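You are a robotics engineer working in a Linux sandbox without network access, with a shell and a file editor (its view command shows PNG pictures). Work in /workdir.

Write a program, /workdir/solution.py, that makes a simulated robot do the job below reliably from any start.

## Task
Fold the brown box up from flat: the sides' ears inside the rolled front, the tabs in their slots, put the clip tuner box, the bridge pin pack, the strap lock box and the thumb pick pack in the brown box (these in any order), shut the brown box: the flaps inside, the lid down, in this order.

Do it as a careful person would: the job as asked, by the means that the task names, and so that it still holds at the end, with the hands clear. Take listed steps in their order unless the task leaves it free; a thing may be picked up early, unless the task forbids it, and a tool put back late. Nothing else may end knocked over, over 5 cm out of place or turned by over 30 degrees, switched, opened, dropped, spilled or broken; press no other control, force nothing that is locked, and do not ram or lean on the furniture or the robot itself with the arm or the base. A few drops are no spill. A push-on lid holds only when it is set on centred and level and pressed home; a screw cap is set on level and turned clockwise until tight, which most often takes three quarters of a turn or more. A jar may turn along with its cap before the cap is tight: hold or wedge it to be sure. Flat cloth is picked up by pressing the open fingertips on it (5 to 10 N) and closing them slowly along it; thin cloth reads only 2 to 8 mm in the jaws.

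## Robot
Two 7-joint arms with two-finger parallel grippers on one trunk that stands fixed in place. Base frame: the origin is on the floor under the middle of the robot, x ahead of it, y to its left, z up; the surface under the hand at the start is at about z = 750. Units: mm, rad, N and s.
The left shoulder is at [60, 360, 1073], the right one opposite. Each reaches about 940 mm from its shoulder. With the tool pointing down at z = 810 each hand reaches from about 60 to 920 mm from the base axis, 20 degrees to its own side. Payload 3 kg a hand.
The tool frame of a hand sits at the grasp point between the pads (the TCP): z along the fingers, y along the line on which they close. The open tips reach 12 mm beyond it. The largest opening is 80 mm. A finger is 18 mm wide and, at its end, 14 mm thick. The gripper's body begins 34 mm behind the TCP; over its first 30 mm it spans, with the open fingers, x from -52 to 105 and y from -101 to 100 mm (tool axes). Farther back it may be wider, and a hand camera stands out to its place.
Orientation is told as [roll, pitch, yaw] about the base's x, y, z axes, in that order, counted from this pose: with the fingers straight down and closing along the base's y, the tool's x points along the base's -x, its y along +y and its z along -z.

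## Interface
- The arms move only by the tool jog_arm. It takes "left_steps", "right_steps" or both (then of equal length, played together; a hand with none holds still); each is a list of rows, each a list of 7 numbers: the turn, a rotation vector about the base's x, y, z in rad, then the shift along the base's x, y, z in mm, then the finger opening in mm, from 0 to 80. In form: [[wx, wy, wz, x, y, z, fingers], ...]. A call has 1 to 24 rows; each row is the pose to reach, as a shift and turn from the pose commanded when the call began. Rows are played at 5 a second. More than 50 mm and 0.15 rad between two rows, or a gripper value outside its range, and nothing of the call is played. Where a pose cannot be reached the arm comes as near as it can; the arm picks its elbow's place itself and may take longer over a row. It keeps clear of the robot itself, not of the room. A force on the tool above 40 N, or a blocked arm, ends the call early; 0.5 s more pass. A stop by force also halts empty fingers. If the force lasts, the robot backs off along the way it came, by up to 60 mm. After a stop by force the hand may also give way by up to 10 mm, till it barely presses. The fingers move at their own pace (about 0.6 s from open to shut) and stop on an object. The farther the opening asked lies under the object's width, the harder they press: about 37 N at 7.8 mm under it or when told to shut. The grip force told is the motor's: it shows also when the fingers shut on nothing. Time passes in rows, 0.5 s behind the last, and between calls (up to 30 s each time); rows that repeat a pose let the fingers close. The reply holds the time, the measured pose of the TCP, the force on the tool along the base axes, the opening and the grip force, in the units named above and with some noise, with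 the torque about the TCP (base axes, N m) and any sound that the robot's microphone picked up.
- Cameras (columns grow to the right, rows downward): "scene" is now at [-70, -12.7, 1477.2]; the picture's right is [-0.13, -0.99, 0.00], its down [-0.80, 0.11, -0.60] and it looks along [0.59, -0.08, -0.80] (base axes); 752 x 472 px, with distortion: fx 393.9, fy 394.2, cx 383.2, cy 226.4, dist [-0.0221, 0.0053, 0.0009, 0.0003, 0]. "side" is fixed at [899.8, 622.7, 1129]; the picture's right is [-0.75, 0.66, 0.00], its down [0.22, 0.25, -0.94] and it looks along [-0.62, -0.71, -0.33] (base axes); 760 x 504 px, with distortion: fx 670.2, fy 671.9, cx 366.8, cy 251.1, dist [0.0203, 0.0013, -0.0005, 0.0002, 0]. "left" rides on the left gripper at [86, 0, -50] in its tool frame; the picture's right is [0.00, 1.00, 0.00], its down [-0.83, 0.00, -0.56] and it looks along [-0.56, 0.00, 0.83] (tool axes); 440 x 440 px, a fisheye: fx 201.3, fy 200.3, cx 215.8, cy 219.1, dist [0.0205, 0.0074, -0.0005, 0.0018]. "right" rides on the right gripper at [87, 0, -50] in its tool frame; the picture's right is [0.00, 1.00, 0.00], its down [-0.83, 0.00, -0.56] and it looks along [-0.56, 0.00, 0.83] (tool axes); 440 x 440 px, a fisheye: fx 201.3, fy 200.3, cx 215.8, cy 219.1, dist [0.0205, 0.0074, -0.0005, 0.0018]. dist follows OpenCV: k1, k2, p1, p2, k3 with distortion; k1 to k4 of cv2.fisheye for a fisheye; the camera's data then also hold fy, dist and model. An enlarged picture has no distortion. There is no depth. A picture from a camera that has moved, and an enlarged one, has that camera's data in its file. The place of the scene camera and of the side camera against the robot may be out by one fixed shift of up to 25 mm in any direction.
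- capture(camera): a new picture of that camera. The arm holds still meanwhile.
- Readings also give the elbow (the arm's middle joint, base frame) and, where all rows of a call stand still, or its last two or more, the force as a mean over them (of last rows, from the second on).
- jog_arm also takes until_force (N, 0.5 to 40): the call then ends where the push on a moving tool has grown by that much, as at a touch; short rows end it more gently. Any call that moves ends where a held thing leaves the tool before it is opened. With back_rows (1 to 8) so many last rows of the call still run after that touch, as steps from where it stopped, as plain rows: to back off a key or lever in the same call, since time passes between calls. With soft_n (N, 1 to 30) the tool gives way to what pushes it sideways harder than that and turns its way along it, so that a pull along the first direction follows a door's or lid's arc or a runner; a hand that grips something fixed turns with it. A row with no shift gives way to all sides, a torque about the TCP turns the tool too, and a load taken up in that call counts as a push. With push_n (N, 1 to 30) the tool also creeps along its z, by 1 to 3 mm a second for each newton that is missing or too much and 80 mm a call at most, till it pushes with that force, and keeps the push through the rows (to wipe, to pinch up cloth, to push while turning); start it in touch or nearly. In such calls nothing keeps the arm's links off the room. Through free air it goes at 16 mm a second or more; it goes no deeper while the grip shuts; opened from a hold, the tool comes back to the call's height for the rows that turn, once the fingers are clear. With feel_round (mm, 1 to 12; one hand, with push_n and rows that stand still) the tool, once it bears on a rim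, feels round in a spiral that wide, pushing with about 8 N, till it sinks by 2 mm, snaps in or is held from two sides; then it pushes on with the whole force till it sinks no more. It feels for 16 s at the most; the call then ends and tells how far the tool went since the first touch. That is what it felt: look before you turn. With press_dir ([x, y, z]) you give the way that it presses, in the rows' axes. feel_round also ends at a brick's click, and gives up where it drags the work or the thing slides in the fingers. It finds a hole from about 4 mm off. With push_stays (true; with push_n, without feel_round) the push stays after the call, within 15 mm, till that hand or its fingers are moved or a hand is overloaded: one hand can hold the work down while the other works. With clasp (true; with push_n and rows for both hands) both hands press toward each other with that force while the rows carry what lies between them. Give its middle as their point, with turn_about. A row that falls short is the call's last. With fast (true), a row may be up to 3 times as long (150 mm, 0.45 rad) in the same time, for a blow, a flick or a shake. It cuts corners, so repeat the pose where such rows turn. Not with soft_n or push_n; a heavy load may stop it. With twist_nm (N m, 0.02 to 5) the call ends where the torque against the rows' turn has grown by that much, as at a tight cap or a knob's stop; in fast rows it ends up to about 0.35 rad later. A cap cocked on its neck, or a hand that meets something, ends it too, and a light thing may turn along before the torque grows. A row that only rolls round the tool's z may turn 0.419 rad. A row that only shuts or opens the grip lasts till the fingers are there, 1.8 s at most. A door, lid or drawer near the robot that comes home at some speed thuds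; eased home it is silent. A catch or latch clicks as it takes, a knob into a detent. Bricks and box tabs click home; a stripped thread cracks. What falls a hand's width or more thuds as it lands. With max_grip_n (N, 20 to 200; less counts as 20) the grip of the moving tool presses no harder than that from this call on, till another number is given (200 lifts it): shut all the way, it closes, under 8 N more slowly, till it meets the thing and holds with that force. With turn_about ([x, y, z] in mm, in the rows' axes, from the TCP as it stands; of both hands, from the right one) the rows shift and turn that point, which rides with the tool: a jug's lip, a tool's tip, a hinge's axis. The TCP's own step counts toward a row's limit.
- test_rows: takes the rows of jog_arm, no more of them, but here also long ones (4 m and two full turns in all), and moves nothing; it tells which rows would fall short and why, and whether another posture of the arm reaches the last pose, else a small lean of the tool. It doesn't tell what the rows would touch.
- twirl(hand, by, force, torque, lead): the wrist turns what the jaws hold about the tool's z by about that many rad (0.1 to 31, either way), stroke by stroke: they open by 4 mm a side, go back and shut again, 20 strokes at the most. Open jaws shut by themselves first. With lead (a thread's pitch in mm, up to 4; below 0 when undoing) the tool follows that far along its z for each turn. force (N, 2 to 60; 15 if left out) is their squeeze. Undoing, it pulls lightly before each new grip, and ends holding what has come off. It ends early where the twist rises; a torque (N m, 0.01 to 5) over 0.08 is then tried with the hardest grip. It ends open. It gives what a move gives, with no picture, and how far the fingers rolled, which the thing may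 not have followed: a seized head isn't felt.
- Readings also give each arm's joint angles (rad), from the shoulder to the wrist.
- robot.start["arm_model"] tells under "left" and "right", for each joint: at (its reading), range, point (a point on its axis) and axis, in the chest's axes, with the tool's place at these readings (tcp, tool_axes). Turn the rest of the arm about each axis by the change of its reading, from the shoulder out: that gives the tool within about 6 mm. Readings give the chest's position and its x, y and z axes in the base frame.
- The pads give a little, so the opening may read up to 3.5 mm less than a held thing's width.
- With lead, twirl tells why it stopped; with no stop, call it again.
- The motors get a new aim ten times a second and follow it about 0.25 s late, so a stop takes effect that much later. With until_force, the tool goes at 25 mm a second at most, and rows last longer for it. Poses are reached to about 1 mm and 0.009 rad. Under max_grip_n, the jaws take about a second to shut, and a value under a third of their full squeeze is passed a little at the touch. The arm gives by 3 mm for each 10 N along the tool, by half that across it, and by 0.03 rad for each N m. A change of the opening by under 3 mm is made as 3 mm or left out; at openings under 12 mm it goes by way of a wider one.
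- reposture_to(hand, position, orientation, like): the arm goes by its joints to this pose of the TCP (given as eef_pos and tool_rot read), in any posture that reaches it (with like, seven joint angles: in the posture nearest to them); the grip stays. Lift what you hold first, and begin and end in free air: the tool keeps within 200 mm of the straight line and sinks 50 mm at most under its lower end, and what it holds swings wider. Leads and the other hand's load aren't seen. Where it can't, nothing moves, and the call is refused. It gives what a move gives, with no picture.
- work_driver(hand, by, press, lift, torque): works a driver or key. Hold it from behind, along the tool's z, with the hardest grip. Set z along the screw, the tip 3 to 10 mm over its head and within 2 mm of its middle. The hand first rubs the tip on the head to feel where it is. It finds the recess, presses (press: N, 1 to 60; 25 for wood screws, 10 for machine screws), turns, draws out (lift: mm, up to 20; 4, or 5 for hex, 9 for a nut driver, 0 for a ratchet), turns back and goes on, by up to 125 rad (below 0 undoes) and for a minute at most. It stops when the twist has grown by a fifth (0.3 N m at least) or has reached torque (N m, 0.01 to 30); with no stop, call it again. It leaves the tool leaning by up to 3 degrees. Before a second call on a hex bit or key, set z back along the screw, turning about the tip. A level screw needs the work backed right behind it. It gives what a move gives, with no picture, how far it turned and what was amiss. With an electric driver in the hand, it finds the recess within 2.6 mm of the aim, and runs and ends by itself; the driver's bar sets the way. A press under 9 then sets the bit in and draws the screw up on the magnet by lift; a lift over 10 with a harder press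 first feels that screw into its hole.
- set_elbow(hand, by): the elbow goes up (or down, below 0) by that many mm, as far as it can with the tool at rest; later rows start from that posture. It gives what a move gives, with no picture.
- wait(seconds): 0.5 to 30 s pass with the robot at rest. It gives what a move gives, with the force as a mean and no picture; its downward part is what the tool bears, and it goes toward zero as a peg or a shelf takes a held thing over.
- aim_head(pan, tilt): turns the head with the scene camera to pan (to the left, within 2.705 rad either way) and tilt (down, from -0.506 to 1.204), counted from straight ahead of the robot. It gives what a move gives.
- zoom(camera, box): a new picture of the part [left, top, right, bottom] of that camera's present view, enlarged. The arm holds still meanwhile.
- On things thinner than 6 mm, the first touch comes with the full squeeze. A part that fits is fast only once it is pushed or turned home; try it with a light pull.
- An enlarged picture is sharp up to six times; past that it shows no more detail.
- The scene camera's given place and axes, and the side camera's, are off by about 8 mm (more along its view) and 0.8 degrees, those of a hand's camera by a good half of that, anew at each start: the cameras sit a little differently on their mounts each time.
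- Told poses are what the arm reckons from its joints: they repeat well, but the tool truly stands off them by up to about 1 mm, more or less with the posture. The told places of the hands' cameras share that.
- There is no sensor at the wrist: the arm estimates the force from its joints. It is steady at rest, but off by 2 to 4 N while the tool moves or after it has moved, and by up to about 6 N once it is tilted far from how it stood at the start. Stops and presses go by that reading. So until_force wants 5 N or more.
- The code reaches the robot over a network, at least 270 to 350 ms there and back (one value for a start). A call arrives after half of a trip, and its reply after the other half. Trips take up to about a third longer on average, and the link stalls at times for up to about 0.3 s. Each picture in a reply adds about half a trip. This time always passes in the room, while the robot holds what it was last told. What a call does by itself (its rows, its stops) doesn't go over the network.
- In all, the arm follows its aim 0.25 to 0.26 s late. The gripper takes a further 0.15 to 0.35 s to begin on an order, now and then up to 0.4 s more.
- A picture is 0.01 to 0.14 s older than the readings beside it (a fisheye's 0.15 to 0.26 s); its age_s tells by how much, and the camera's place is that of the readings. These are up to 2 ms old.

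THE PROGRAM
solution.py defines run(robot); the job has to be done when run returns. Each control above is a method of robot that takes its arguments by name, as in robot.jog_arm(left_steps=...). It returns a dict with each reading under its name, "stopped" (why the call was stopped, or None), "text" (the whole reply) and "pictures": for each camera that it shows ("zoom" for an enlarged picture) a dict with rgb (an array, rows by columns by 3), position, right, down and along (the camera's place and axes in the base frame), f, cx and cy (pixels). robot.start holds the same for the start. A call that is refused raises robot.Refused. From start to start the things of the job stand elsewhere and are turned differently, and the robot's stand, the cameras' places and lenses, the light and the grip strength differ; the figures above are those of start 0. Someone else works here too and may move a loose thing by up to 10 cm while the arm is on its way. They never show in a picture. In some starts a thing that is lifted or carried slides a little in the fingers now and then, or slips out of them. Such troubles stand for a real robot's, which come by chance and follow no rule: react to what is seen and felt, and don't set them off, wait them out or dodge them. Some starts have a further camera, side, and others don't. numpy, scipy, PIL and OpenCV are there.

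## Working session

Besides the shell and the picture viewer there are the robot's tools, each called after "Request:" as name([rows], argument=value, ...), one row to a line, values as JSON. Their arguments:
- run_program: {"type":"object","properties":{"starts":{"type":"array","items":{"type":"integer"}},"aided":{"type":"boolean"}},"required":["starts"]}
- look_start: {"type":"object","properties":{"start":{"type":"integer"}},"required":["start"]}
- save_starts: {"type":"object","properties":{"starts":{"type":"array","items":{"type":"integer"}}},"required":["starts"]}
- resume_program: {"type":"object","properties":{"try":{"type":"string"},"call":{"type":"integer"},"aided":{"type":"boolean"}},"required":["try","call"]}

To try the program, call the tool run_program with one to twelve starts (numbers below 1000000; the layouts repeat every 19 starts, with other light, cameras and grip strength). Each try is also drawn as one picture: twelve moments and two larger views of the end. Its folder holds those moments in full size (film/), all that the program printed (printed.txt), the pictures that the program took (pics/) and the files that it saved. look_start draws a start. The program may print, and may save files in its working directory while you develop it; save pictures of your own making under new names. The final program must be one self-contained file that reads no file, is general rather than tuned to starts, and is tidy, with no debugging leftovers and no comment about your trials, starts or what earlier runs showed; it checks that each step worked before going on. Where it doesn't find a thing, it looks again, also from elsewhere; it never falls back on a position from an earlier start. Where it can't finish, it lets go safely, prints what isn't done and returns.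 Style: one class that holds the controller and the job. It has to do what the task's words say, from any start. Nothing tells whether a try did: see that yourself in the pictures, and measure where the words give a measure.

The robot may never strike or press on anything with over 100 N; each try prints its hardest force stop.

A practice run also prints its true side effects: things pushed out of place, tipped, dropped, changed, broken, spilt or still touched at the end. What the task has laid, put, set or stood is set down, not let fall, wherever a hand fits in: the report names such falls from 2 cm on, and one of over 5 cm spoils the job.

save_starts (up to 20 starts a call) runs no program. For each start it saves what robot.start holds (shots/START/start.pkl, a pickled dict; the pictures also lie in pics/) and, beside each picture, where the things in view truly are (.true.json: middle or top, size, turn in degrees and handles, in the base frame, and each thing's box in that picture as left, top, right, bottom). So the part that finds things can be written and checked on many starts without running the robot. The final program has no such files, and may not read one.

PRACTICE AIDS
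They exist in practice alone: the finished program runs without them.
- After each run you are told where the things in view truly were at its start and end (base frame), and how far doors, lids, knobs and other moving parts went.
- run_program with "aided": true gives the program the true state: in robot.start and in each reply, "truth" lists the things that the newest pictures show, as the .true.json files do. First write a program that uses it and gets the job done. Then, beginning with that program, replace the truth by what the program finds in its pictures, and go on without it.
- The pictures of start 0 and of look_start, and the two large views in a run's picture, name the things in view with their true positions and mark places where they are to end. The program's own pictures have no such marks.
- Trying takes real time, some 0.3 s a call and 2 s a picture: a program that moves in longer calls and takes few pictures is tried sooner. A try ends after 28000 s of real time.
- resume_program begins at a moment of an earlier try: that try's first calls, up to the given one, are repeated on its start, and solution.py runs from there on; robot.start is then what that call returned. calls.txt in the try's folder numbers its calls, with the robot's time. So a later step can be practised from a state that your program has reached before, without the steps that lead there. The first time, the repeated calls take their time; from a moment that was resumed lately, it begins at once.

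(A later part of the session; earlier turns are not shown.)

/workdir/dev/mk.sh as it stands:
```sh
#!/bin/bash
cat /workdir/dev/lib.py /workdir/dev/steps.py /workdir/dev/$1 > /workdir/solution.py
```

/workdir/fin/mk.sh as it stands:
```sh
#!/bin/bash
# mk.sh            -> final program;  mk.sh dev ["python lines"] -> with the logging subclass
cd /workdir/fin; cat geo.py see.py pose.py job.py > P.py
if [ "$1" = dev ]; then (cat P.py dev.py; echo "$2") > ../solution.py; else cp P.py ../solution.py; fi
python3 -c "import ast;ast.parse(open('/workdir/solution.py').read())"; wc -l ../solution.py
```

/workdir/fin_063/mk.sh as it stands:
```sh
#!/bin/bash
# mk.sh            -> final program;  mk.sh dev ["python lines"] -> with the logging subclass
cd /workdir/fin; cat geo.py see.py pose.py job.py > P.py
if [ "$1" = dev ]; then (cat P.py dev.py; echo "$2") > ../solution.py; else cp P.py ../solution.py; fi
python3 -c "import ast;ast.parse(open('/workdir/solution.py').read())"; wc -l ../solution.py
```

```bash
cd /workdir/fin; sed -n 1,380p job.py
```

```text
# ---------------------------------------------------------------- the robot and its job

class BoxPacker:
    """Moves both arms, keeps track of the box and the goods, and does the job step by step."""

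    def __init__(self, robot):
        self.robot, self.reading = robot, robot.start
        self.aims = {hand: (*self.measured(hand), self.width(hand)) for hand in HANDS}
        self.errors = {hand: np.zeros(6) for hand in HANDS}
        self.box = self.edge = self.work = None
        self.card, self.goods, self.views = {}, {}, []
        self.posture, self.clicks = dict(POSTURE), 0

    # ------------------------------------------------------------ moving

    def measured(self, hand):
        turn = Rotation.from_euler('xyz', self.reading[hand + '_tool_rot']).as_matrix()
        return vec(*self.reading[hand + '_eef_pos']), turn @ DOWN

    def width(self, hand):
        return self.reading[hand + '_width']

    def height(self, hand):
        """Of the fingertips over the bench, with the fingers pointing down."""
        return self.reading[hand + '_eef_pos'][2] - BENCH_Z - 12

    def sync(self, hands):
        for hand in hands:
            self.aims[hand] = *self.measured(hand), self.aims[hand][2]

    def play(self, rows, **options):
        """Plays a list of poses of the base frame for each hand, up to a touch if one is asked for."""
        count = max(map(len, rows.values()))
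        while count:
            steps = {}
            for hand, poses in rows.items():
                poses = rows[hand] = poses + poses[-1:] * (count - len(poses))
                place, axes, _ = self.aims[hand]
                steps[hand + '_steps'] = [vec(*rotvec(a @ axes.T), *(p - place), w).tolist() for p, a, w in poses[:24]]
            self.reading = self.robot.jog_arm(**steps, **options)
            self.clicks += (self.reading.get('heard') or '').count('click')
            stop, short = self.reading['stopped'] or '', 'out of reach' in self.reading['text']
            played = min(count, int(stop.split('row ')[1].split()[0]) if 'row ' in stop else 24)
            self.aims.update({hand: poses[played - 1] for hand, poses in rows.items()})
            if stop or short:
                miss = max(np.linalg.norm(self.aims[hand][0] - self.measured(hand)[0]) for hand in rows)
                self.sync(rows)
                if 'until_force' in options and not short and 'left the tool' not in stop:
                    return
                if stop and 'left the tool' not in stop or short and miss > 12:
                    raise RuntimeError(stop or 'out of reach')
            rows = {hand: poses[played:] or poses[-1:] for hand, poses in rows.items()}
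            count -= played

    def rows(self, hand, poses, step, turn):
        """Even rows from a hand's aim through poses of the base frame."""
        rows = [self.aims[hand]]
        for place, axes, opening in poses:
            start, first, _ = rows[-1]
            twist = rotvec(axes @ first.T)
            count = int(np.ceil(max(np.linalg.norm(place - start) / step, np.linalg.norm(twist) / turn, 1e-9)))
            rows += [(start + (place - start) * k, rot(twist * k) @ first, opening)
                     for k in np.arange(1, count + 1) / count]
        return rows[1:]

    def move(self, paths, step=40, frame=None, **options):
        """Moves the hands through poses of the box frame, by at most step mm a row."""
        self.play({hand: self.rows(hand, [in_base(frame or self.box, pose) for pose in poses], step, .14)
                   for hand, poses in paths.items()}, **options)

    def travel(self, paths, frame=None):
        """Moves the hands quickly through free air, turning each wrist the way that it can go."""
        rows = {hand: [] for hand in paths}
        for hand, poses in paths.items():
            start, (yaw, lean) = self.aims[hand][0], yaw_and_lean(hand, self.aims[hand][1])
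            for pose in poses:
                place, axes, opening = in_base(frame or self.box, pose)
                last_yaw, last_lean = yaw_and_lean(hand, axes)
                turn = np.radians(abs(last_yaw - yaw)) + np.linalg.norm(last_lean - lean)
                count = int(np.ceil(max(np.linalg.norm(place - start) / 80, turn / .38, 1e-9)))
                rows[hand] += [(start + (place - start) * k,
                                rot(lean + (last_lean - lean) * k) @ tool(yaw + (last_yaw - yaw) * k), opening)
                               for k in np.arange(1, count + 1) / count]
                if len(poses) > 1:
                    rows[hand].append(rows[hand][-1])
                start, yaw, lean = place, last_yaw, last_lean
        self.play(rows, fast=True)
        self.sync(paths)

    def aim(self, hand):
        return in_frame(self.box, self.aims[hand])

    def enter(self, left, right):
        """Takes both hands from home to poses over the box, the left one last."""
        self.travel({LEFT: [waypoint(LEFT, self.box, left)], RIGHT: [waypoint(RIGHT, self.box, right), right]})
        self.travel({LEFT: [left]})

    def go_home(self):
        """Takes both hands up and to their ends of the box, the left one first, and resets the elbows."""
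        frame = {**self.box, 'yaw': self.edge['yaw']}
        poses = {hand: in_frame(frame, self.aims[hand]) for hand in HANDS}
        above = {hand: shifted(pose, z=max(0, 100 - pose[0][2])) for hand, pose in poses.items()}
        above[LEFT] = roomy(LEFT, frame, above[LEFT])
        away = [hand for hand in HANDS if np.linalg.norm(poses[hand][0] - home(hand, frame)[0]) > 25]
        with suppress(RuntimeError):
            if away:
                ways = {hand: [waypoint(hand, frame, above[hand])] for hand in away}
                self.travel({hand: [above[hand]] + ways[hand] * (hand == LEFT) for hand in away}, frame)
                self.travel({hand: ways[hand] * (hand == RIGHT) + [home(hand, frame)] for hand in away}, frame)
        for hand in HANDS:
            place, axes, _ = in_base(frame, home(hand, frame))
            drift = np.abs(vec(*self.reading[hand + '_joint angles']) - self.posture[hand])
            if self.height(hand) < 60:
                raise RuntimeError(f'the {hand} hand does not come free')
            if drift[1] > .15 or drift[2] > .7 or np.linalg.norm(self.aims[hand][0] - place) > 30:
                self.reading = self.robot.reposture_to(
                    hand=hand, position=place.tolist(), like=self.posture[hand],
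                    orientation=Rotation.from_matrix(axes @ DOWN).as_euler('xyz').tolist())
                self.sync([hand])

    def let_go(self):
        """Sets down what is held, opens the fingers and draws both hands back along them."""
        self.sync(HANDS)
        for hand in [hand for hand in HANDS if self.reading[hand + '_grasp_force'] > 5 and self.width(hand) > 1.5]:
            with suppress(RuntimeError):
                if self.width(hand) > 20:
                    self.move({hand: [shifted(self.aim(hand), z=min(0, 6 - self.height(hand)))]}, 5, until_force=6)
            with suppress(RuntimeError):
                self.move({hand: [opened(self.aim(hand), min(80, max(24, self.width(hand) + 12)))] * 3})
        for hand in HANDS[::-1]:
            with suppress(RuntimeError):
                free = shifted(self.aim(hand), -20 * (self.height(hand) < -2))
                self.move({hand: [free, shifted(free, *(-45 * free[1][:, 2]))]}, 15)

    # ------------------------------------------------------------ looking

    def view(self, hand):
        picture = self.robot.capture(camera=hand)['pictures'][hand]
        return corrected(make_view(hand, picture, self.card.get(hand)), self.errors[hand])

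    def survey(self):
        """Finds the blank, the bench's edge and the goods, and calibrates the hand cameras."""
        for head in (None, (0, .9), (.45, .85), (-.45, .85)):
            if head:
                self.robot.aim_head(pan=head[0], tilt=head[1])
            scene = make_view('scene', self.robot.capture(camera='scene')['pictures']['scene'])
            box = search_box([scene], {'x': 500, 'y': -50, 'yaw': 0}, 350, 66)
            frame = frame_at(box, 0, 70, -np.clip(box['yaw'], -30, 30))
            self.travel({hand: [roomy(hand, frame, (vec(20, y, 290), tool(), 80))]
                         for hand, y in ((LEFT, 210), (RIGHT, -210))}, frame)
            views = [self.view(hand) for hand in HANDS]
            self.box, _, agreement = fit_box(views, search_box(views, box, 120, 30), ['x', 'y', 'yaw'], HANDS)
            rise, self.edge = find_edge(views, self.box)
            if agreement < .6 or rise < 30:
                continue
            self.go_home()
            views += [self.view(hand) for hand in HANDS]
            self.box, errors, agreement = fit_box(views, self.box, ['x', 'y', 'yaw'], HANDS, (20, 12, 8, 5, 3, 3))
            if agreement > .75:
                break
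        else:
            raise RuntimeError('the flat box was not found')
        self.errors, self.card = errors, {view['camera']: view['colour'] for view in views}
        self.views = [corrected(view, errors[view['camera']]) for view in views]
        self.edge = find_edge(self.views[:2], self.box)[1]
        self.work = work_place(self.box, self.edge)
        for name in GOODS:
            self.spot(name, self.views)

    def look(self, expected):
        """Measures the box's place and the angles of the panels that a step should have folded."""
        self.views = [self.view(hand) for hand in HANDS]
        if self.clicks:
            self.box.update(ROLLED)
            expected = {name: angle for name, angle in expected.items() if name not in ROLLED}
        for reach in (0, 130, 300):
            box = {**self.box, **expected}
            if reach:
                box = search_box(self.views, box, reach, 30)
            box = fit_box(self.views, box, ['x', 'y', 'yaw'], reaches=(20, 12, 8, 5))[0]
            box = likeliest(self.views, box, [{name: k * angle for name, angle in expected.items()} for k in arc(1, 0, .1)])
            for name, angle in expected.items():
                angles = sorted(arc(angle, min(0, self.box.get(name, 0)), 6), key=lambda a: abs(a - box[name]))
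                box = likeliest(self.views, box, [{name: a} for a in angles])
            box, _, agreement = fit_box(self.views, box, ['x', 'y', 'yaw', *expected], reaches=(8, 5, 3, 3))
            if agreement > .6:
                self.box = box
                return
        raise RuntimeError('the box was not found')

    def spot(self, name, views, around=None, reach=300):
        """Notes where one of the goods lies, if a view shows it near a point or below its camera."""
        found = [find_good(view, name, view['position'] if around is None else around, reach) for view in views]
        score, good = max(found, key=lambda pair: pair[0])
        if score > .6:
            self.goods[name] = good
        return score > .6

    def find(self, name):
        """Looks for one of the goods from one place after another."""
        self.go_home()
        if self.spot(name, [self.view(hand) for hand in HANDS]):
            return
        for hand, y in ((RIGHT, -40), (LEFT, 240), (RIGHT, -330), (LEFT, 520)):
            self.travel({hand: [roomy(hand, self.box, (vec(70, y, 230), tool(), 80))]})
            found = self.spot(name, [self.view(hand)])
            self.go_home()
            if found:
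                return
        raise RuntimeError(f'the {name} was not found')

    # ------------------------------------------------------------ doing and checking

    def achieve(self, what, done, step, expected=None, attempts=3):
        """Repeats a step until the cameras show that it is done."""
        for _ in range(attempts):
            if done():
                return
            try:
                step()
                self.go_home()
                self.look(expected or {})
            except (RuntimeError, self.robot.Refused) as trouble:
                print(f'Trouble while trying to {what}: {trouble}')
                self.let_go()
                self.go_home()
                self.look(expected or {})
        if not done():
            raise RuntimeError(f'could not {what}')

    def crease(self, step, expected, share=.6):
        """Repeats a step until its panels stay folded by a share of the expected angles."""
        def cleared_step():
            if not self.clicks:
                self.clear_way()
            step()

        self.achieve('fold the ' + ' and '.join(expected),
                     lambda: all(self.box.get(name, 0) > share * angle for name, angle in expected.items()),
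                     cleared_step, expected)

    def run(self):
        jobs = [('folding the box up', self.fold_up), ('packing the goods', self.pack), ('shutting the box', self.shut)]
        try:
            while jobs:
                jobs[0][1]()
                jobs.pop(0)
        except (RuntimeError, self.robot.Refused) as trouble:
            print(f'Not done: {", ".join(name for name, _ in jobs)} ({trouble}).')
            if self.box:
                with suppress(RuntimeError, self.robot.Refused):
                    self.let_go()
                    self.go_home()

    def fold_up(self):
        """Creases each panel far enough to stay, rolls the front over the ears and latches it."""
        self.survey()
        self.achieve("bring the blank to the bench's edge", self.overhangs, self.push_to_edge, attempts=6)
        self.crease(self.hook_near_side, {'near side': 44})
        self.achieve('push the blank back', lambda: place_in(self.box, self.work)[0] < 10, self.push_back)
        self.crease(partial(self.tilt, 1, SIDE_X, 30, 80, 14, 50, 60), {'far side': 16}, .45)
        self.crease(partial(self.fold, 1, 'side', 55, 0, 95), {'far side': 50})
        self.crease(partial(self.tilt, 1, WING_X, 240, 60, 5, 60, 72), {'far wing': 18}, .45)
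        self.crease(partial(self.tilt, -1, WING_X, 225, 60, 5, 58, 62), {'near wing': 18}, .45)
        self.crease(partial(self.fold_pair, 'wing', 240, 20), {'near wing': 88, 'far wing': 88}, .8)
        self.crease(partial(self.fold_pair, 'side', 15, 40), {'near side': 82, 'far side': 82}, .8)
        self.crease(partial(self.fold_ears, -1), {'near front ear': 84, 'far front ear': 84}, .4)
        self.crease(self.tilt_over_front, {'front': 18}, .45)
        self.achieve('roll the front in', lambda: self.clicks, self.roll_front, ROLLED, 4)
        self.crease(partial(self.fold_ears, 1), {'near back ear': 85, 'far back ear': 85}, .4)
        self.crease(self.fold_flap, {'flap': 62})

    def pack(self):
        for _ in range(8):
            for name in GOODS:
                if name not in self.goods:
                    self.find(name)
            loose = [name for name in GOODS if not self.packed(name)]
            if not loose:
                return
            name = min(loose, key=lambda name: self.awkwardness(name, self.grip_for(name)))
            self.achieve(f'pack the {name}', partial(self.packed, name), partial(self.put_in, name), attempts=5)
        raise RuntimeError('the goods do not stay in the box')

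    def shut(self):
        self.posture[RIGHT] = ELBOW_OUT
        self.go_home()
        self.achieve('raise the lid', lambda: self.lid_angle() > 12, self.raise_lid, {'back': 24, 'lid': 6})
        self.achieve('swing the lid over', lambda: self.lid_angle() > 150, self.close_lid, SHUT, 4)
        self.achieve('press the lid down', self.lid_is_down, self.press_lid)

    # ------------------------------------------------------------ placing the blank

    def overhangs(self):
        x, _, yaw = place_in(self.edge, self.box)
        return -12 < x - HOOKING_X < 6 and abs(yaw) < 2.5 and abs(place_in(self.box, self.work)[1]) < 42

    def shift(self):
        """How far the blank has to be pushed lengthwise before it is slid to the edge."""
        shift = place_in(slide_plan(self.box, self.edge)[0][-1], self.work)[1]
        return shift * (abs(shift) > 33 and place_in(self.edge, frame_at(self.box, 0, shift))[0] > 60)

    def contacts(self):
        """The contacts for the slide to the edge that have free room, lie within easy reach and far apart."""
        def cost(hand, contact):
            reaches = [reach_to(hand, frame, *contact) for frame in frames]
            spot = frame_at(self.box, *beside_blank(hand, contact, 8, 0)[0][:2])
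            free = self.free(grid(spot, np.arange(-20, 21, 2), np.arange(-14, 15, 2)))
            return (max(0, 345 - min(reaches)) + max(0, max(reaches) - 740) - abs(contact[1]) / 10
                    + 1000 * max(0, .96 - free) * (place_in(self.edge, spot)[0] > 30))

        frames, choices = slide_plan(self.box, self.edge)
        return min(choices, key=lambda choice: sum(cost(*item) for item in choice.items()))

    def way(self):
        """Points of the bench that the blank or the fingers have yet to pass over."""
        frames, fingers = [self.box], []
        if self.box.get('near side', 0) < 25:
            shift = self.shift()
            frames = [frame_at(self.box, 0, y) for y in arc(0, shift, 30)]
            frames += slide_plan(frames[-1], self.edge)[0]
            if shift:
                fingers = [fingertips(self.box, behind_blank(shift, 8, 0))]
            else:
                fingers = [fingertips(frame, beside_blank(*item, 8, 0)) for item in self.contacts().items() for frame in frames]
        back = 0 if 'far side' in self.box else place_in(frames[-1], self.work)[0]
        return np.vstack([swept(frames + with_room(frames[-1]) + with_room(frame_at(frames[-1], back, 0))), *fingers])

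    def skim(self, fingers):
        """Lowers fingertips beside the blank to feel the bench; gives heights just clear of it."""
        self.travel({hand: [finger(50)] for hand, finger in fingers.items()})
        self.move({hand: [finger(z) for z in (15, 5, 2, .5, -1, -2, -2)] for hand, finger in fingers.items()}, 25)
        if any(self.height(hand) > 2.2 for hand in fingers):
            raise RuntimeError('a finger came down on something')
        return {hand: self.height(hand) + 1 if self.height(hand) > -1.3 else 1.4 for hand in fingers}

    def push_to_edge(self):
        self.clear_way()
        if self.shift():
            self.push_along(self.shift())
        else:
            self.push_sideways()

    def push_sideways(self):
        """Slides and turns the blank with two fingertips far apart on its outline."""
        def finger(hand, gap, z):
            return beside_blank(hand, contacts[hand], gap, z)

        frames, contacts = slide_plan(self.box, self.edge)[0], self.contacts()
        z = self.skim({hand: partial(finger, hand, 8) for hand in HANDS})
        self.move({hand: [finger(hand, 8, z[hand] + 1), finger(hand, 8, z[hand])] for hand in HANDS})
        paths = {hand: [in_base(frame, finger(hand, 0, z[hand])) for frame in frames] for hand in HANDS}
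        count = 1 + int(max(np.linalg.norm(path[1][0] - path[2][0]) for path in paths.values()) / 10)
        self.play({hand: self.rows(hand, path[:1], 6, 1) + [
            (a[0] + (b[0] - a[0]) * k, b[1], 0) for a, b in zip(path, path[1:]) for k in np.arange(1, count + 1) / count]
            for hand, path in paths.items()})
        self.box.update(frames[-1])
        self.move({hand: [finger(hand, 6, z[hand] + 3), finger(hand, 6, 40)] for hand in HANDS}, 30)

    def push_along(self, shift):
        """Slides the blank lengthwise with two fingertips on its end."""
        hand, fingers = RIGHT if shift > 0 else LEFT, partial(behind_blank, shift)
        z = self.skim({hand: partial(fingers, 8)})[hand]
        self.move({hand: [fingers(8, z + 1), fingers(8, z), fingers(-abs(shift), z), fingers(6 - abs(shift), z + 3)]}, 10)
        self.box.update(frame_at(self.box, 0, shift))

    def push_back(self):
        """Pushes the blank away from the edge by its raised near side."""
        self.clear_way()
        side = partial(against, (-SIDE_X, 70, HALF), NEAR, self.box['near side'], SIDE_D, 25, 80, 14)
        shift = place_in(self.box, self.work)[0]
        self.travel({RIGHT: [waypoint(RIGHT, self.box, side(-12)), shifted(side(-12), z=50)]})
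        self.move({RIGHT: [side(-12)]}, 25)
        self.move({RIGHT: [side(0), shifted(side(0), shift), shifted(side(0), shift - 26)]}, 12)
        self.box.update(frame_at(self.box, shift, 0))

    # ------------------------------------------------------------ folding
```

```bash
cd /workdir/fin; sed -n 381,740p job.py
```

```text
    def hook_near_side(self):
        """Folds the overhanging near side up from below while the left hand pins the floor."""
        def hook(angle, bite=3.5):
            return against((-SIDE_X, y, HALF), NEAR, angle, SIDE_D, 25, 0, bite=bite, floor=-50)

        y = np.clip(-40 - self.box['y'], -40, 60)
        pin = partial(tips, 10, min(y + 30, 50), FAR, 16, 80)
        self.enter(pin(45), shifted(hook(0, -10), z=60))
        self.move({LEFT: pressing(pin), RIGHT: [shifted(hook(0, -10), z=25), hook(0, -10)]}, 25)
        self.move({RIGHT: [hook(0, -3), hook(0, 1)] + [hook(angle) for angle in (4, *arc(13, 88), 88)]}, 28)
        self.move({RIGHT: [hook(angle, 0) for angle in (75, 60, 45)] + [hook(38, -14)]})

    def tilt(self, g, hinge_x, pin_y, opening, lean, top, y):
        """Starts a crease: pins a far (g = 1) or near panel and tilts the blank up by its other side."""
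        def hook(angle, bite=2, give=10):
            c, s = cos_sin(angle)
            hinge = g * (hinge_x - (SIDE_X + hinge_x) * c), y, HALF + (SIDE_X + hinge_x) * s
            return against(hinge, out, side + angle + give, SIDE_D, 25 + .35 * angle, 0, 40, bite, flip=g < 0)

        out, side = (NEAR, self.box['near side']) if g > 0 else (FAR, self.box['far side'])
        pin = partial(tips, g * (hinge_x + 13), pin_y, 180 - out, lean, opening)
        self.enter(pin(70), shifted(hook(0, -28, 0), z=60))
        self.move({LEFT: pressing(pin), RIGHT: [shifted(hook(0, -26, 0), z=10), hook(0, -10, 0)]}, 25)
        self.move({RIGHT: [hook(0, 0, 6), hook(0, 3, 22), hook(3, 3, 18)]
                   + [hook(angle) for angle in (*arc(8, top, 8), top)]}, 30)
        self.move({RIGHT: [hook(angle, 0, 3) for angle in arc(top - 10, 15, 10)] + [hook(10, -15, 0), hook(0, -26, 0)]}, 45)
        self.move({LEFT: [pin(17)]}, 6)

    def fold(self, g, kind, y, opening, top, from_home=True):
        """Folds the far (g = 1) or near side or wing to an angle while the other hand pins the blank."""
        def hook(angle, bite=3.5):
            lean = np.interp(angle, (70, 125), (14, 20) if g > 0 else (18, 21))
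            return against((g * hinge_x, y + g * stagger, HALF), out, angle, depth, lean, opening,
                           np.interp(angle, (100, 150), (12, 7)), bite)

        hand, other, out, name = (LEFT, RIGHT, FAR, 'far ' + kind) if g > 0 else (RIGHT, LEFT, NEAR, 'near ' + kind)
        hinge_x, depth, spread, clear = (SIDE_X, SIDE_D, 80, 70) if kind == 'side' else (WING_X, WING_D, 60, 62)
        stagger, hold = (23, 6) if top > 120 else (0, 1)
        pin_x = -12 if g > 0 else 22 if kind == 'side' else 26
        pin = partial(tips, pin_x, y - g * stagger, 180 - out, 17 + g, spread)
        first, rest = self.box[name], .52 * top - 4
        hover = {hand: shifted(hook(first, -11), z=clear - 7), other: pin(clear)}
        if from_home:
            self.enter(**hover)
        else:
            self.travel({key: [pose] for key, pose in hover.items()})
        self.move({other: pressing(pin), hand: [shifted(hook(first, -11), z=10), hook(first, -9)]}, 25)
        self.move({hand: [hook(first, -3), hook(first, 1)] + [hook(angle) for angle in arc(first + 6, top)]
                   + [hook(top)] * hold}, 28)
        self.move({hand: [hook(angle, 0) for angle in arc(top - 14, rest, 17)] + [hook(rest - 4, -12)]})
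        free = hook(rest - 4, -14)
        self.move({hand: [shifted(free, z=max(10, clear + 14 - free[0][2]))], other: [pin(clear)]})
        if kind == 'side' and top > 120:
            self.box.update({ear: -28 for ear, panel in PANELS.items() if panel[0] == name})

    def fold_pair(self, kind, y, opening):
        """Overfolds both sides or both wings, so that they spring back to upright."""
        todo = [g for g, name in ((-1, 'near '), (1, 'far ')) if self.box[name + kind] < 74]
        for g in todo:
            self.fold(g, kind, y, opening, 158, g == todo[0])

    def fold_ears(self, f):
        """Overfolds the front (f = -1) or back ears inward while the other hand holds the box."""
        def finger(g, angle, up=0, gap=0):
            c, s = cos_sin(angle)
            x, y = (vec(g * SIDE_X, f * EAR_Y) + 42 * vec(-g * s, f * c)
                    + (HALF + gap + 15.3 * abs(c) + 8.5 * abs(s)) * vec(g * c, f * s))
            return tips(x, y, out, lean, 0, z + up)

        hand, out, lean, z, top = (RIGHT, FRONT, 14, 18, 160) if f < 0 else (LEFT, BACK, 22, 23, 178)
        pin = partial(tips, 0, 120, FAR, 0, 80)
        if f < 0:
            self.travel({RIGHT: [finger(1, -45, 70, 8)], LEFT: [pin(120), pin(62)]})
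            self.move({LEFT: pressing(pin), RIGHT: [finger(1, -45, 20, 8), finger(1, -45, 0, 8)]}, 25)
        else:
            self.grip(RIGHT, FRONT_GRIP, 34, {LEFT: [finger(1, -45, 45, 8)]})
        for g in (1, -1):
            self.move({hand: [finger(g, -45, 45, 8)] * (g < 0) + [finger(g, -45, 0, 8)]
                       + [finger(g, angle) for angle in [*arc(-45, top, 20)] + [top] * 5 + [*arc(top - 25, 90, 25)]]
                       + [finger(g, 80, 10, 3), finger(g, 80, 45, 3)]}, 32)
        if f > 0:
            self.release(RIGHT, 30)

    def grip(self, hand, pose, opening, others):
        """Takes hold of a wall from above, while the other hand travels."""
        self.travel({hand: [opened(shifted(pose, z=50), opening)], **others})
        self.move({hand: [opened(pose, opening)]}, 25)
        self.move({hand: [pose] * 2})
        if not 1.2 < self.width(hand) < 14:
            raise RuntimeError('the wall is not between the fingers')

    def release(self, hand, opening):
        free = opened(self.aim(hand), opening)
        self.move({hand: [free, free, shifted(free, z=50)]})

    def tilt_over_front(self):
        """Starts the front's crease: pins the front and tilts the blank up by a wing."""
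        def lifted(angle):
            return hinged(hinged(wing, BACK_Y, min(1, angle / 20)), FRONT_Y, angle)

        wing, pin = (vec(WING_X, 270, 27), facing(BACK, 24), 0), partial(tips, 0, -122, FRONT, 20, 40)
        self.grip(LEFT, wing, 30, {RIGHT: [pin(60)]})
        self.move({RIGHT: pressing(pin)}, 25)
        self.move({LEFT: [lifted(angle) for angle in [3, *arc(8, 49, 6)] + [49] * 12 + [*arc(43, 17, 6)]]}, 48)
        self.move({RIGHT: [pin(z) for z in (3, 30, 70)], LEFT: [lifted(angle) for angle in (17, 17, 12, 7, 2, 0)]})
        self.release(LEFT, 30)

    def roll_front(self):
        """Folds the front up over the ears, rolls it inward and presses its tabs into their slots."""
        def outer(angle, bite=4):
            return against((0, FRONT_Y, HALF), FRONT, angle, 105.3, np.interp(angle, (50, 90), (25, 20)), 0, bite=bite)

        def upper(angle, bite=3):
            return against((0, -88.5, 51.3), FRONT, angle, 52, np.interp(angle, (110, 170), (20, 10)), 0,
                           np.interp(angle, (140, 190), (13, 8)), bite)

        def astride(y, z, lean):
            return at((0, y, z), tool(0, lean, FRONT), (0, -22, 12), 44)

        side, first = (vec(69.5, 45, 37), facing(BACK, 20), 0), self.box['front']
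        if self.box.get('top', 0) < 25:
            self.grip(LEFT, side, 44, {RIGHT: [shifted(outer(first, -14), z=30)]})
            self.move({RIGHT: [outer(first, bite) for bite in (-14, -3, 1)] + [outer(angle) for angle in arc(first + 5, 92, 9)]
                       + [upper(angle) for angle in [*arc(110, 200)] + [200] * 6]}, 28)
            self.move({RIGHT: [upper(angle, 0) for angle in (170, 140, 115)] + [outer(85, 0), outer(70, 0), outer(60, -10),
                                                                                 shifted(outer(60, -10), y=-25, z=20)]})
            self.travel({RIGHT: [astride(-195, 95, 20)]})
        else:
            self.grip(LEFT, side, 44, {RIGHT: [astride(-195, 95, 20)]})
        self.move({RIGHT: [astride(*pose) for pose in ((-195, 50, 25), (-150, 55, 25), (-115, 48, 25), (-102, 41, 25),
                                                       (-94, 35, 23), (-93.5, 31, 14), (-93.5, 28, 7))]}, 22)
        free = opened(side, 30)
        self.move({LEFT: [free, free, shifted(free, z=45), shifted(free, y=90, z=80)]})
        self.latch()

    def latch(self):
        """Squeezes the rolled front flat and presses on it until the tabs click."""
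        def fingers(z, opening):
            return vec(0, -71.5, z + 12), tool(), opening

        self.move({RIGHT: [fingers(29, 44), fingers(29, 27), fingers(29, 27), fingers(12, 27)]}, 8)
        self.box.update(frame_at(self.box, 0, 16.8))
        for cycle in range(3):
            for _ in range(5):
                self.move({RIGHT: [fingers(12, 0)] * 3})
                if self.width(RIGHT) < 10.5:
                    break
                self.move({RIGHT: [fingers(12, min(80, self.width(RIGHT) + 6))] * 2})
            self.move({RIGHT: [fingers(z, 0) for z in (6, 6, 9)] + [fingers(z, 15) for z in (9, 9, 3, 0, 0, 12)]}, 3)
            if cycle and self.clicks > 1:
                break
        self.release(RIGHT, 24)

    def fold_flap(self):
        """Pitches the box until the left hand can take the flat flap, then overfolds the flap."""
        def pitched(pose, angle):
            return shifted(hinged(pose, -93, angle, 0), z=.6 * angle)

        ready, shares = pitched(flap_grip(50, 50), 30), np.arange(1, 9) / 8
        self.grip(RIGHT, FRONT_GRIP, 34, {LEFT: [(vec(0, 330, 330), tool(0, 30, BACK), 50), ready]})
        self.move({RIGHT: [pitched(FRONT_GRIP, angle) for angle in arc(0, 30, 7)]})
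        self.move({LEFT: [pitched(flap_grip(50), 30)]}, 25)
        self.move({LEFT: [pitched(flap_grip(), 30)] * 2})
        self.move({RIGHT: [pitched(FRONT_GRIP, 30 - 30 * k) for k in shares],
                   LEFT: [pitched(on_flap(flap_grip(), 70 * k, 8 * k), 30 - 30 * k) for k in shares]}, 48)
        free = opened(FRONT_GRIP, 30)
        self.move({RIGHT: [free, free, shifted(free, z=70), shifted(free, y=-80, z=100)]})
        self.move({LEFT: [on_flap(flap_grip(), angle, 8) for angle in [*arc(70, 120, 7)] + [120] * 10 + [*arc(120, 62, 7)]]
                   + [on_flap(flap_grip(20, back), 62, 8) for back in (0, 0, 60)]})

    # ------------------------------------------------------------ the goods

    def packed(self, name):
        if name not in self.goods:
            return False
        x, y, _ = to_frame(self.box, good_corners(name, self.goods[name])).T
        return abs(x).max() < 63 and -78 < y.min() and y.max() < 85

    def hand_for(self, good):
        return RIGHT if place_in(self.box, good)[1] < 80 else LEFT

    def obstacles(self, name):
        """Points of the raised panels and of the goods other than one."""
        borders = box_borders(self.box)[0]
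        return np.vstack([borders[borders[:, 2] > BENCH_Z + 8],
                          *[good_outline(other, good) for other, good in self.goods.items() if other != name]])

    def awkwardness(self, name, grip):
        """0 for a grip that suits the packing, 1 for one that only serves to shift the thing, more without finger room."""
        return (2 * meets(self.obstacles(name), grip, 24, grip['across'] + 50)
                + bool(grip['lean'] or grip['across'] != GOODS[name][2]))

    def grip_for(self, name, lean=0):
        """The best grip on one of the goods, leaning at least as asked."""
        good = self.goods[name]
        hand = self.hand_for(good)
        lean = max(lean, needed_lean(hand, good), key=abs)
        yaw = outward_yaw(hand, good) if lean else 45 if hand == RIGHT else -45
        return min(grips_on(name, good, yaw, lean), key=partial(self.awkwardness, name))

    def pick(self, name, grip):
        """Looks at one of the goods from close by and takes it up; gives the hand and the grip as it was taken."""
        hand = self.hand_for(self.goods.pop(name))
        aside = in_base(self.box, roomy(RIGHT, self.box, shifted(home(RIGHT, self.box), y=-90)))
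        self.travel({RIGHT: [in_frame(grip, aside)], hand: [over_good(grip, 61, 80)]}, grip)
        if not self.spot(name, [self.view(hand)], (grip['x'], grip['y']), 130):
            raise RuntimeError(f'the {name} does not lie where it was seen')
        seen = grips_on(name, self.goods[name], grip['yaw'], grip['lean'])[0]
        if np.hypot(*place_in(grip, seen)[:2]) > 25 or seen['across'] != grip['across']:
            raise RuntimeError(f'the {name} has moved')
        self.move({hand: [over_good(seen, 26, seen['across'] + 14)] * 2}, frame=seen)
        if not self.lower(hand, seen, 0, seen['across'] + 14, 4):
            raise RuntimeError('a finger came down on something')
        del self.goods[name]
        self.move({hand: [over_good(seen, 0, 0)] * 3}, frame=seen)
        if abs(self.width(hand) - seen['across'] + 1) > 5:
            raise RuntimeError(f'the {name} is not between the fingers')
        self.move({hand: [over_good(seen, 61, 0)]}, frame=seen)
        return hand, seen

    def lower(self, hand, grip, z, opening, slack):
        """Goes down over a grip frame until a touch; tells whether the hand came within slack of height z."""
        for _ in range(2):
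            self.move({hand: [over_good(grip, z, opening)]}, 5, grip, until_force=8)
            above = self.height(hand) + 12 - over_good(grip, z, 0)[0][2]
            if above < min(slack, 9):
                break
        return above < slack

    def carry(self, name, grip, target, floor=0):
        """Sets one of the goods down at a frame, or back where it was if something is in the way."""
        hand, origin = self.pick(name, grip)
        for grip, z in (({**origin, **target}, floor), (origin, 0)):
            self.travel({hand: [over_good(grip, 61, 0)]}, grip)
            down = self.width(hand) > 20 and self.lower(hand, grip, z - 3, 0, 25 if z else 12)
            if self.width(hand) < 20:
                raise RuntimeError(f'the {name} slipped out')
            if down:
                break
            self.move({hand: [over_good(grip, 61, 0)]}, frame=grip)
        else:
            raise RuntimeError(f'the {name} cannot be set down')
        self.release(hand, grip['across'] + 6)
        self.goods[name] = frame_at(grip, 0, 0, 90 * (grip['across'] > grip['along']))
        return hand

    def put_in(self, name):
        """Sets one of the goods into its place in the box, by way of a better spot if it lies awkwardly."""
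        if name not in self.goods:
            self.find(name)
        grip = self.grip_for(name)
        if self.awkwardness(name, grip) % 2:
            self.set_aside(name, np.vstack([box_borders({**self.box, **frame})[0] for frame in with_room(self.box)]), 54)
            return
        hand = self.carry(name, grip, frame_at(self.box, *GOODS[name][3]), 2 * HALF)
        self.travel({hand: [(vec(60, 0, 150), tool(), 80)]})
        view = self.view(hand)
        for inside in [other for other in GOODS if self.packed(other)]:
            del self.goods[inside]
            self.spot(inside, [view], (self.box['x'], self.box['y']), 80)

    def blocking(self):
        """The goods that lie where the blank or the fingers have to go, those with finger room first."""
        for name in GOODS:
            self.spot(name, self.views)
        way = self.way()
        return sorted((name for name, good in self.goods.items() if meets(way, good, *vec(*GOODS[name][0][:2]) + 10)),
                      key=lambda name: self.awkwardness(name, self.grip_for(name)))

    def clear_way(self):
        self.achieve('clear the way', lambda: not self.blocking(), lambda: self.set_aside(self.blocking()[0], self.way(), 16),
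                     attempts=8)

    def set_aside(self, name, way, margin):
        """Carries one of the goods to a patch of bare bench off a way, near by and within easy reach if it can."""
        good, obstacles = self.goods[name], self.obstacles(name)
        hand = self.hand_for(good)
        grips = {lean: self.grip_for(name, lean) for lean in range(-20, 29, 4)}
        spots = [frame_at(self.edge, x, y) for x in range(40, 280, 10) for y in range(-600, 750, 10)]
        spots = [spot for spot in spots if self.hand_for(spot) == hand and 240 < reach_to(hand, spot) < 835]
        for spot in sorted(spots, key=lambda spot: np.hypot(*place_in(good, spot)[:2])
                           + 15 * max(0, 330 - reach_to(hand, spot), reach_to(hand, spot) - 745)):
            grip = grips[needed_lean(hand, spot)]
            along, across = grip['along'], grip['across']
            for spot['yaw'] in [outward_yaw(hand, spot)] if grip['lean'] else spot['yaw'] + vec(0, 90 if hand == RIGHT else -90):
                if meets(obstacles, spot, along + margin, across + 54) or meets(way, spot, along + 22, across + 22):
                    continue
                patch = grid(spot, arc(-along / 2 - 4, along / 2 + 4, 4), arc(-across / 2 - 4, across / 2 + 4, 4))
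                patch = patch[np.any(np.abs(to_frame(grip, patch)[..., :2]) > (along / 2 + 12, across / 2 + 12), -1)]
                if not len(patch) or self.free(patch) > .95:
                    self.carry(name, grip, spot)
                    return
        raise RuntimeError('there is no free room on the bench')

    def free(self, points):
        """The share of points of the bench at which the better view shows nothing but wood or board."""
        return max(sample(view['wood'] + view['card'], project(view, points)).clip(0, 1).mean() for view in self.views)

    # ------------------------------------------------------------ the lid

    def lid_angle(self):
        return self.box.get('back', 0) + self.box.get('lid', 0)

    def raise_lid(self):
        """Swings the lid up by its flap, far enough for it to stay off the bench."""
        def held(lid, opening=0, back=0):
            return on_flap(flap_grip(opening, back + 4), 72 - .42 * lid, lid)

        self.grip(RIGHT, SIDE_GRIP, 30, {LEFT: [held(0, 30, 50)]})
        self.move({LEFT: [held(0, 30)]}, 20)
        self.move({LEFT: [held(0)] * 2})
        self.move({LEFT: [held(lid) for lid in [*arc(6, 96, 9)] + [96] * 6 + [*arc(87, 33, 9)]]
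                   + [held(33, 24, back) for back in (0, 0, 60)]})
        self.release(RIGHT, 30)

    def close_lid(self):
        """Swings the lid over with the left hand and presses it down while the right tucks the flap in."""
        def behind(angle, bite=2):
            return against(on_lid(angle, 0), BACK, angle, FLAP_Y - LID_Y, 25, 0, np.interp(angle, (60, 110), (18, 35)), bite)

        def in_front(y, z, lean):
            return at((0, y, z), facing(FRONT, lean), (-8.8, 0, 12), 0)

        first, free = min(self.lid_angle() - 4, 110), opened(SIDE_GRIP, 30)
        self.grip(RIGHT, SIDE_GRIP, 30, {LEFT: [shifted(behind(first, -25), z=70)]})
        self.move({LEFT: [behind(first, -25)] + [behind(angle) for angle in arc(first, 120, 9)]})
        self.travel({LEFT: [opened(on_top(118, 30, 125), 0)]})
        self.move({LEFT: [on_top(118, 30, 125)] * 2})
        self.move({LEFT: [on_top(120, 33, 100), on_top(124, 33, 78), on_top(130, 33)]}, 20)
        self.move({RIGHT: [free, free, shifted(free, y=-22, z=38), shifted(free, y=-60, z=48),
                           in_front(-170, 72, 17)]}, 35)
        self.move({LEFT: [on_top(139, 32), on_top(148, 30), on_top(161, 25)]}, 10)
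        self.move({RIGHT: [in_front(-120, 60, 20), in_front(-90, 58, 20), in_front(-77, 57, 20)]}, 12)
        self.move({LEFT: [on_top(166, 24), on_top(171, 24)]}, 5)
        self.move({RIGHT: [in_front(-100, 62, 20), in_front(-140, 110, 20)]}, 25)
        self.push_lid_home()

    def push_lid_home(self):
        self.move({LEFT: [on_top(175, 14), on_top(180, 6), on_top(181.5, 4), on_top(181.5, 4)]}, 4)
        self.move({LEFT: [shifted(on_top(180, 4), z=z) for z in (5, 80)]}, 25)

    def press_lid(self):
        self.travel({LEFT: [shifted(on_top(170, 14), z=70)]})
        self.push_lid_home()

    def lid_is_down(self):
        """Looks across the box, where a lid that gapes stands out against the bench."""
        self.travel({LEFT: [(vec(-110, 40, 170), tool(), 80)]})
        self.look(SHUT)
        self.go_home()
        return self.lid_angle() > 175


def run(robot):
    BoxPacker(robot).run()
```

```bash
cd /workdir/fin; cat dev.py; ./mk.sh dev
```

```text
# ================================================================ development only
import glob, pickle, time, traceback, json
cv2.setNumThreads(1)
AB = lambda n: ''.join(w[0] if len(n.split()) > 1 else w[:2] for w in n.split())


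def tname(n):
    n = n.replace('brown box ', '').replace('right ', 'far ').replace('left ', 'near ').replace('lid wing', 'wing')
    return {'front wall': 'front', 'wall top': 'top', 'inner wall': 'inner', 'back wall': 'back', 'lid flap': 'flap'}.get(n, n)


class Spy:
    def __init__(s, robot, job):
        s.r, s.job, s.start, s.Refused = robot, job, robot.start, robot.Refused

    def __getattr__(s, name):
        def call(**kw):
            try:
                r = getattr(s.r, name)(**kw)
            except s.Refused as e:
                s.job.log('  REFUSED', name, str(e)[:200]); raise
            s.job.saw(name, kw, r)
            return r
        return call


class Dev(BoxPacker):
    STOP = None; SHOTS = ()

    def __init__(s, robot):
        s.f = open('log.txt', 'w'); s.T = {}; s.fresh = set(); s.finished = []; s.hist = {}; s.now = 0; s.peak = {}; s.looks = []; s.pics = []; s.scams = {}; s.n = 0
        start = robot.start
        if 'left_eef_pos' not in start: start = robot.start = robot.wait(seconds=.5)
        super().__init__(Spy(robot, s))
        s.saw('start', {}, start)
        if start['time_s'] > .6:
            key = (start['time_s'], *start['left_eef_pos'], *start['right_eef_pos'])
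            for f in sorted(glob.glob('/workdir/runs/*/state.pkl'))[::-1]:
                try: H = pickle.load(open(f, 'rb'))
                except Exception: continue
                k = [k for k in H if np.abs(np.subtract(k, key)).max() < .6]
                if k:
                    s.__dict__.update(H[k[-1]]); s.log('resumed', f[-28:], s.finished[-1:]); s.views = [s.view(h) for h in HANDS]; break
            else: s.log('NO STATE')

    def log(s, *a):
        print(*[np.round(x, 1) if isinstance(x, (np.ndarray, float)) else x for x in a], file=s.f, flush=True)

    def saw(s, name, kw, r):
        s.now = r.get('time_s', s.now)
        for t in r.get('truth') or []:
            if r.get('pictures'): s.T[tname(t['name'])] = t; s.fresh.add(tname(t['name']))
        for c, p in (r.get('pictures') or {}).items():
            if c in HANDS: s.pics.append((c, {**p, 'rgb': cv2.imencode('.png', p['rgb'])[1]}))
            elif c != 'zoom': s.scams[c] = {**p, 'rgb': np.zeros(p['rgb'].shape[:2] + (0,))}
        for h in HANDS:
            if h + '_ft_force' in r: s.peak[h] = max(s.peak.get(h, 0), np.linalg.norm(r[h + '_ft_force']))
        extra = [l[:170] for l in r['text'].split('\n') if 'out of reach' in l or l.startswith('heard')]
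        if r.get('stopped') and not ('until_force' in kw and 'limit' not in r['stopped']): extra.append(r['stopped'][:90])
        if extra:
            where = [f.name + ':' + str(f.lineno) for f in traceback.extract_stack() if f.name not in ('call', 'saw', 'play', 'move', 'travel', 'logged')][-1]
            s.log('  !', s.now, where, *extra)
            if s.box and not extra[0].startswith('heard'): s.hands(r)

    def hands(s, r=None):
        r = r or s.reading
        s.log('    ', *[f"{h[0]}{np.round(to_frame(s.box, r[h + '_eef_pos'])).astype(int)} w{r[h + '_width']} F{np.round(rz(-s.box['yaw']) @ r[h + '_ft_force']).astype(int)} q{np.round(r[h + '_joint angles'], 1)}" for h in HANDS])

    def shot(s, name, p=(0, 60, 50), half=300):
        c = 'side' if 'side' in s.scams else 'scene'; cam = s.scams[c]; P = to_base(s.box, p)
        u, v = project({**cam, 'axes': np.array([cam['right'], cam['down'], cam['along']]).T}, P)
        k = half * cam['f'] / np.linalg.norm(P - cam['position']); H, W = cam['rgb'].shape[:2]
        s.fresh = set()
        try: r = s.robot.zoom(camera=c, box=[int(max(0, u - k)), int(max(0, v - k * H / W)), int(min(W, u + k)), int(min(H, v + k * H / W))])
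        except s.robot.Refused: return
        s.n += 1; cv2.imwrite(f'v_{s.n:02d}{name}.jpg', r['pictures']['zoom']['rgb'][:, :, ::-1])
        b = s.T.get('brown box')
        s.log('  shot', s.n, name, *[f"{AB(n)}={s.T[n]['now']:.0f}" for n in PANELS if n in s.fresh and 'now' in s.T[n]], b and np.round(to_frame(s.box, b['centre'])), b and b['yaw'] - round(s.box['yaw']))

    def move(s, *a, **k):
        super().move(*a, **k)
        who = traceback.extract_stack()[-2].name
        if who in s.SHOTS: s.shot(who[:9]); s.hands()

    def true_box(s):
        b = s.T.get('brown box')
        if not b or 'brown box' not in s.fresh: return None
        return {'x': b['centre'][0], 'y': b['centre'][1], 'yaw': b['yaw'], **{n: s.T[n]['now'] for n in PANELS if n in s.fresh and 'now' in s.T[n]}}

    def report(s, before, expected):
        t = s.true_box(); x, y, yaw = place_in(s.edge, s.box)
        o = [f'at({x:.0f},{s.box["y"]:.0f},{yaw:.1f})']
        if before: o.append('moved(%.0f,%.0f,%.1f)' % place_in(before, s.box))
        if t: o.append('err(%.1f,%.1f,%.1f)' % place_in(t, s.box))
        o += [f"{AB(n)}={s.box.get(n, 0):.0f}" + (f"/{t[n]:.0f}" if t and n in t else '') for n in PANELS if n in expected or t and n in t and abs(t[n] - s.box.get(n, 0)) > 9]
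        s.log('  look', s.now, *o, f'q{LAST[0]:.2f}', 'F%.0f,%.0f' % (s.peak[LEFT], s.peak[RIGHT])); s.peak = {h: 0 for h in HANDS}

    def look(s, expected):
        s.fresh = set(); before = dict(s.box)
        try: super().look(expected)
        finally:
            s.looks.append(dict(pics=s.pics[-2:], before=before, expected=expected, truth=s.true_box(), T=dict(s.T), errors=s.errors, card=s.card, box=dict(s.box))); s.pics = []
            pickle.dump(s.looks, open('looks.pkl', 'wb')); s.report(before, expected)

    def spot(s, name, views, around=None, reach=300):
        old = s.goods.get(name); ok = super().spot(name, views, around, reach); t = s.T.get(name); g = s.goods.get(name)
        e = t and g and (*place_in({'x': t['centre'][0], 'y': t['centre'][1], 'yaw': 0}, g)[:2], (g['yaw'] - t['yaw'] + 90) % 180 - 90)
        if around is not None or not ok and not old or ok and old and np.hypot(*place_in(old, g)[:2]) > 15 or e and name in s.fresh and np.hypot(*e[:2]) > 8:
            s.log('  spot', AB(name), ok, reach, f'{BEST[0]:.2f}', g and 'at(%.0f,%.0f,%.0f)' % place_in(s.box, g), e and 'err(%.1f,%.1f,%.1f)' % e, '' if name in s.fresh else 'stale')
        BEST[0] = 0
        return ok

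    def carry(s, name, grip, target, floor=0):
        if not floor: s.log('  park', AB(name), 'from(%.0f,%.0f,%.0f)' % place_in(s.box, grip), 'to(%.0f,%.0f,%.0f)' % place_in(s.box, target), 'lean%.0f' % grip['lean'])
        return super().carry(name, grip, target, floor)

    def push_sideways(s):
        s.log('  contacts', *s.contacts().values()); super().push_sideways()

    def survey(s):
        if s.work: return
        super().survey(); s.report(None, {})
        s.log('  edge', np.array(place_in({'x': 0, 'y': 0, 'yaw': s.edge['yaw']}, s.edge)[0]), float(s.edge['yaw']), 'work(%.0f,%.0f)' % (s.work['x'], s.work['y']), len(s.goods))
        s.mark('survey')

    def mark(s, what):
        s.finished.append(what); l = s.reading = s.robot.wait(seconds=.5)
        s.hist[(l['time_s'], *l['left_eef_pos'], *l['right_eef_pos'])] = pickle.loads(pickle.dumps({k: getattr(s, k) for k in ('aims', 'errors', 'box', 'edge', 'work', 'card', 'goods', 'clicks', 'posture', 'finished', 'T', 'scams')}))
        pickle.dump(s.hist, open('state.pkl', 'wb')); s.log('MARK', l['time_s'], what)

    def achieve(s, what, done, step, expected=None, attempts=3):
        key = what + ' ' + ','.join(map(str, (expected or {}).values()))
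        if 'clear' in what: key = None
        if key in s.finished or 'roll' in what and s.clicks: return
        def logged():
            try: step()
            except RuntimeError as e:
                s.log('  TROUBLE', str(e)[:80]); s.hands(); s.shot('trouble'); raise
        super().achieve(what, done, logged, expected, attempts)
        if key: s.mark(key)
        if s.STOP and s.STOP in what: raise SystemExit


LAST, BEST, _fit, _good = [0], [0], fit_box, find_good
def fit_box(*a, **k):
    r = _fit(*a, **k); LAST[0] = r[2]; return r
def find_good(*a, **k):
    r = _good(*a, **k); BEST[0] = max(BEST[0], r[0]); return r


def run(robot):
    job = Dev(robot)
    try: job.run()
    except SystemExit: pass
    except Exception: job.log(traceback.format_exc())
    if job.box: job.shot('end')
    job.log('END', job.now, round(time.process_time()))

1536 ../solution.py
```

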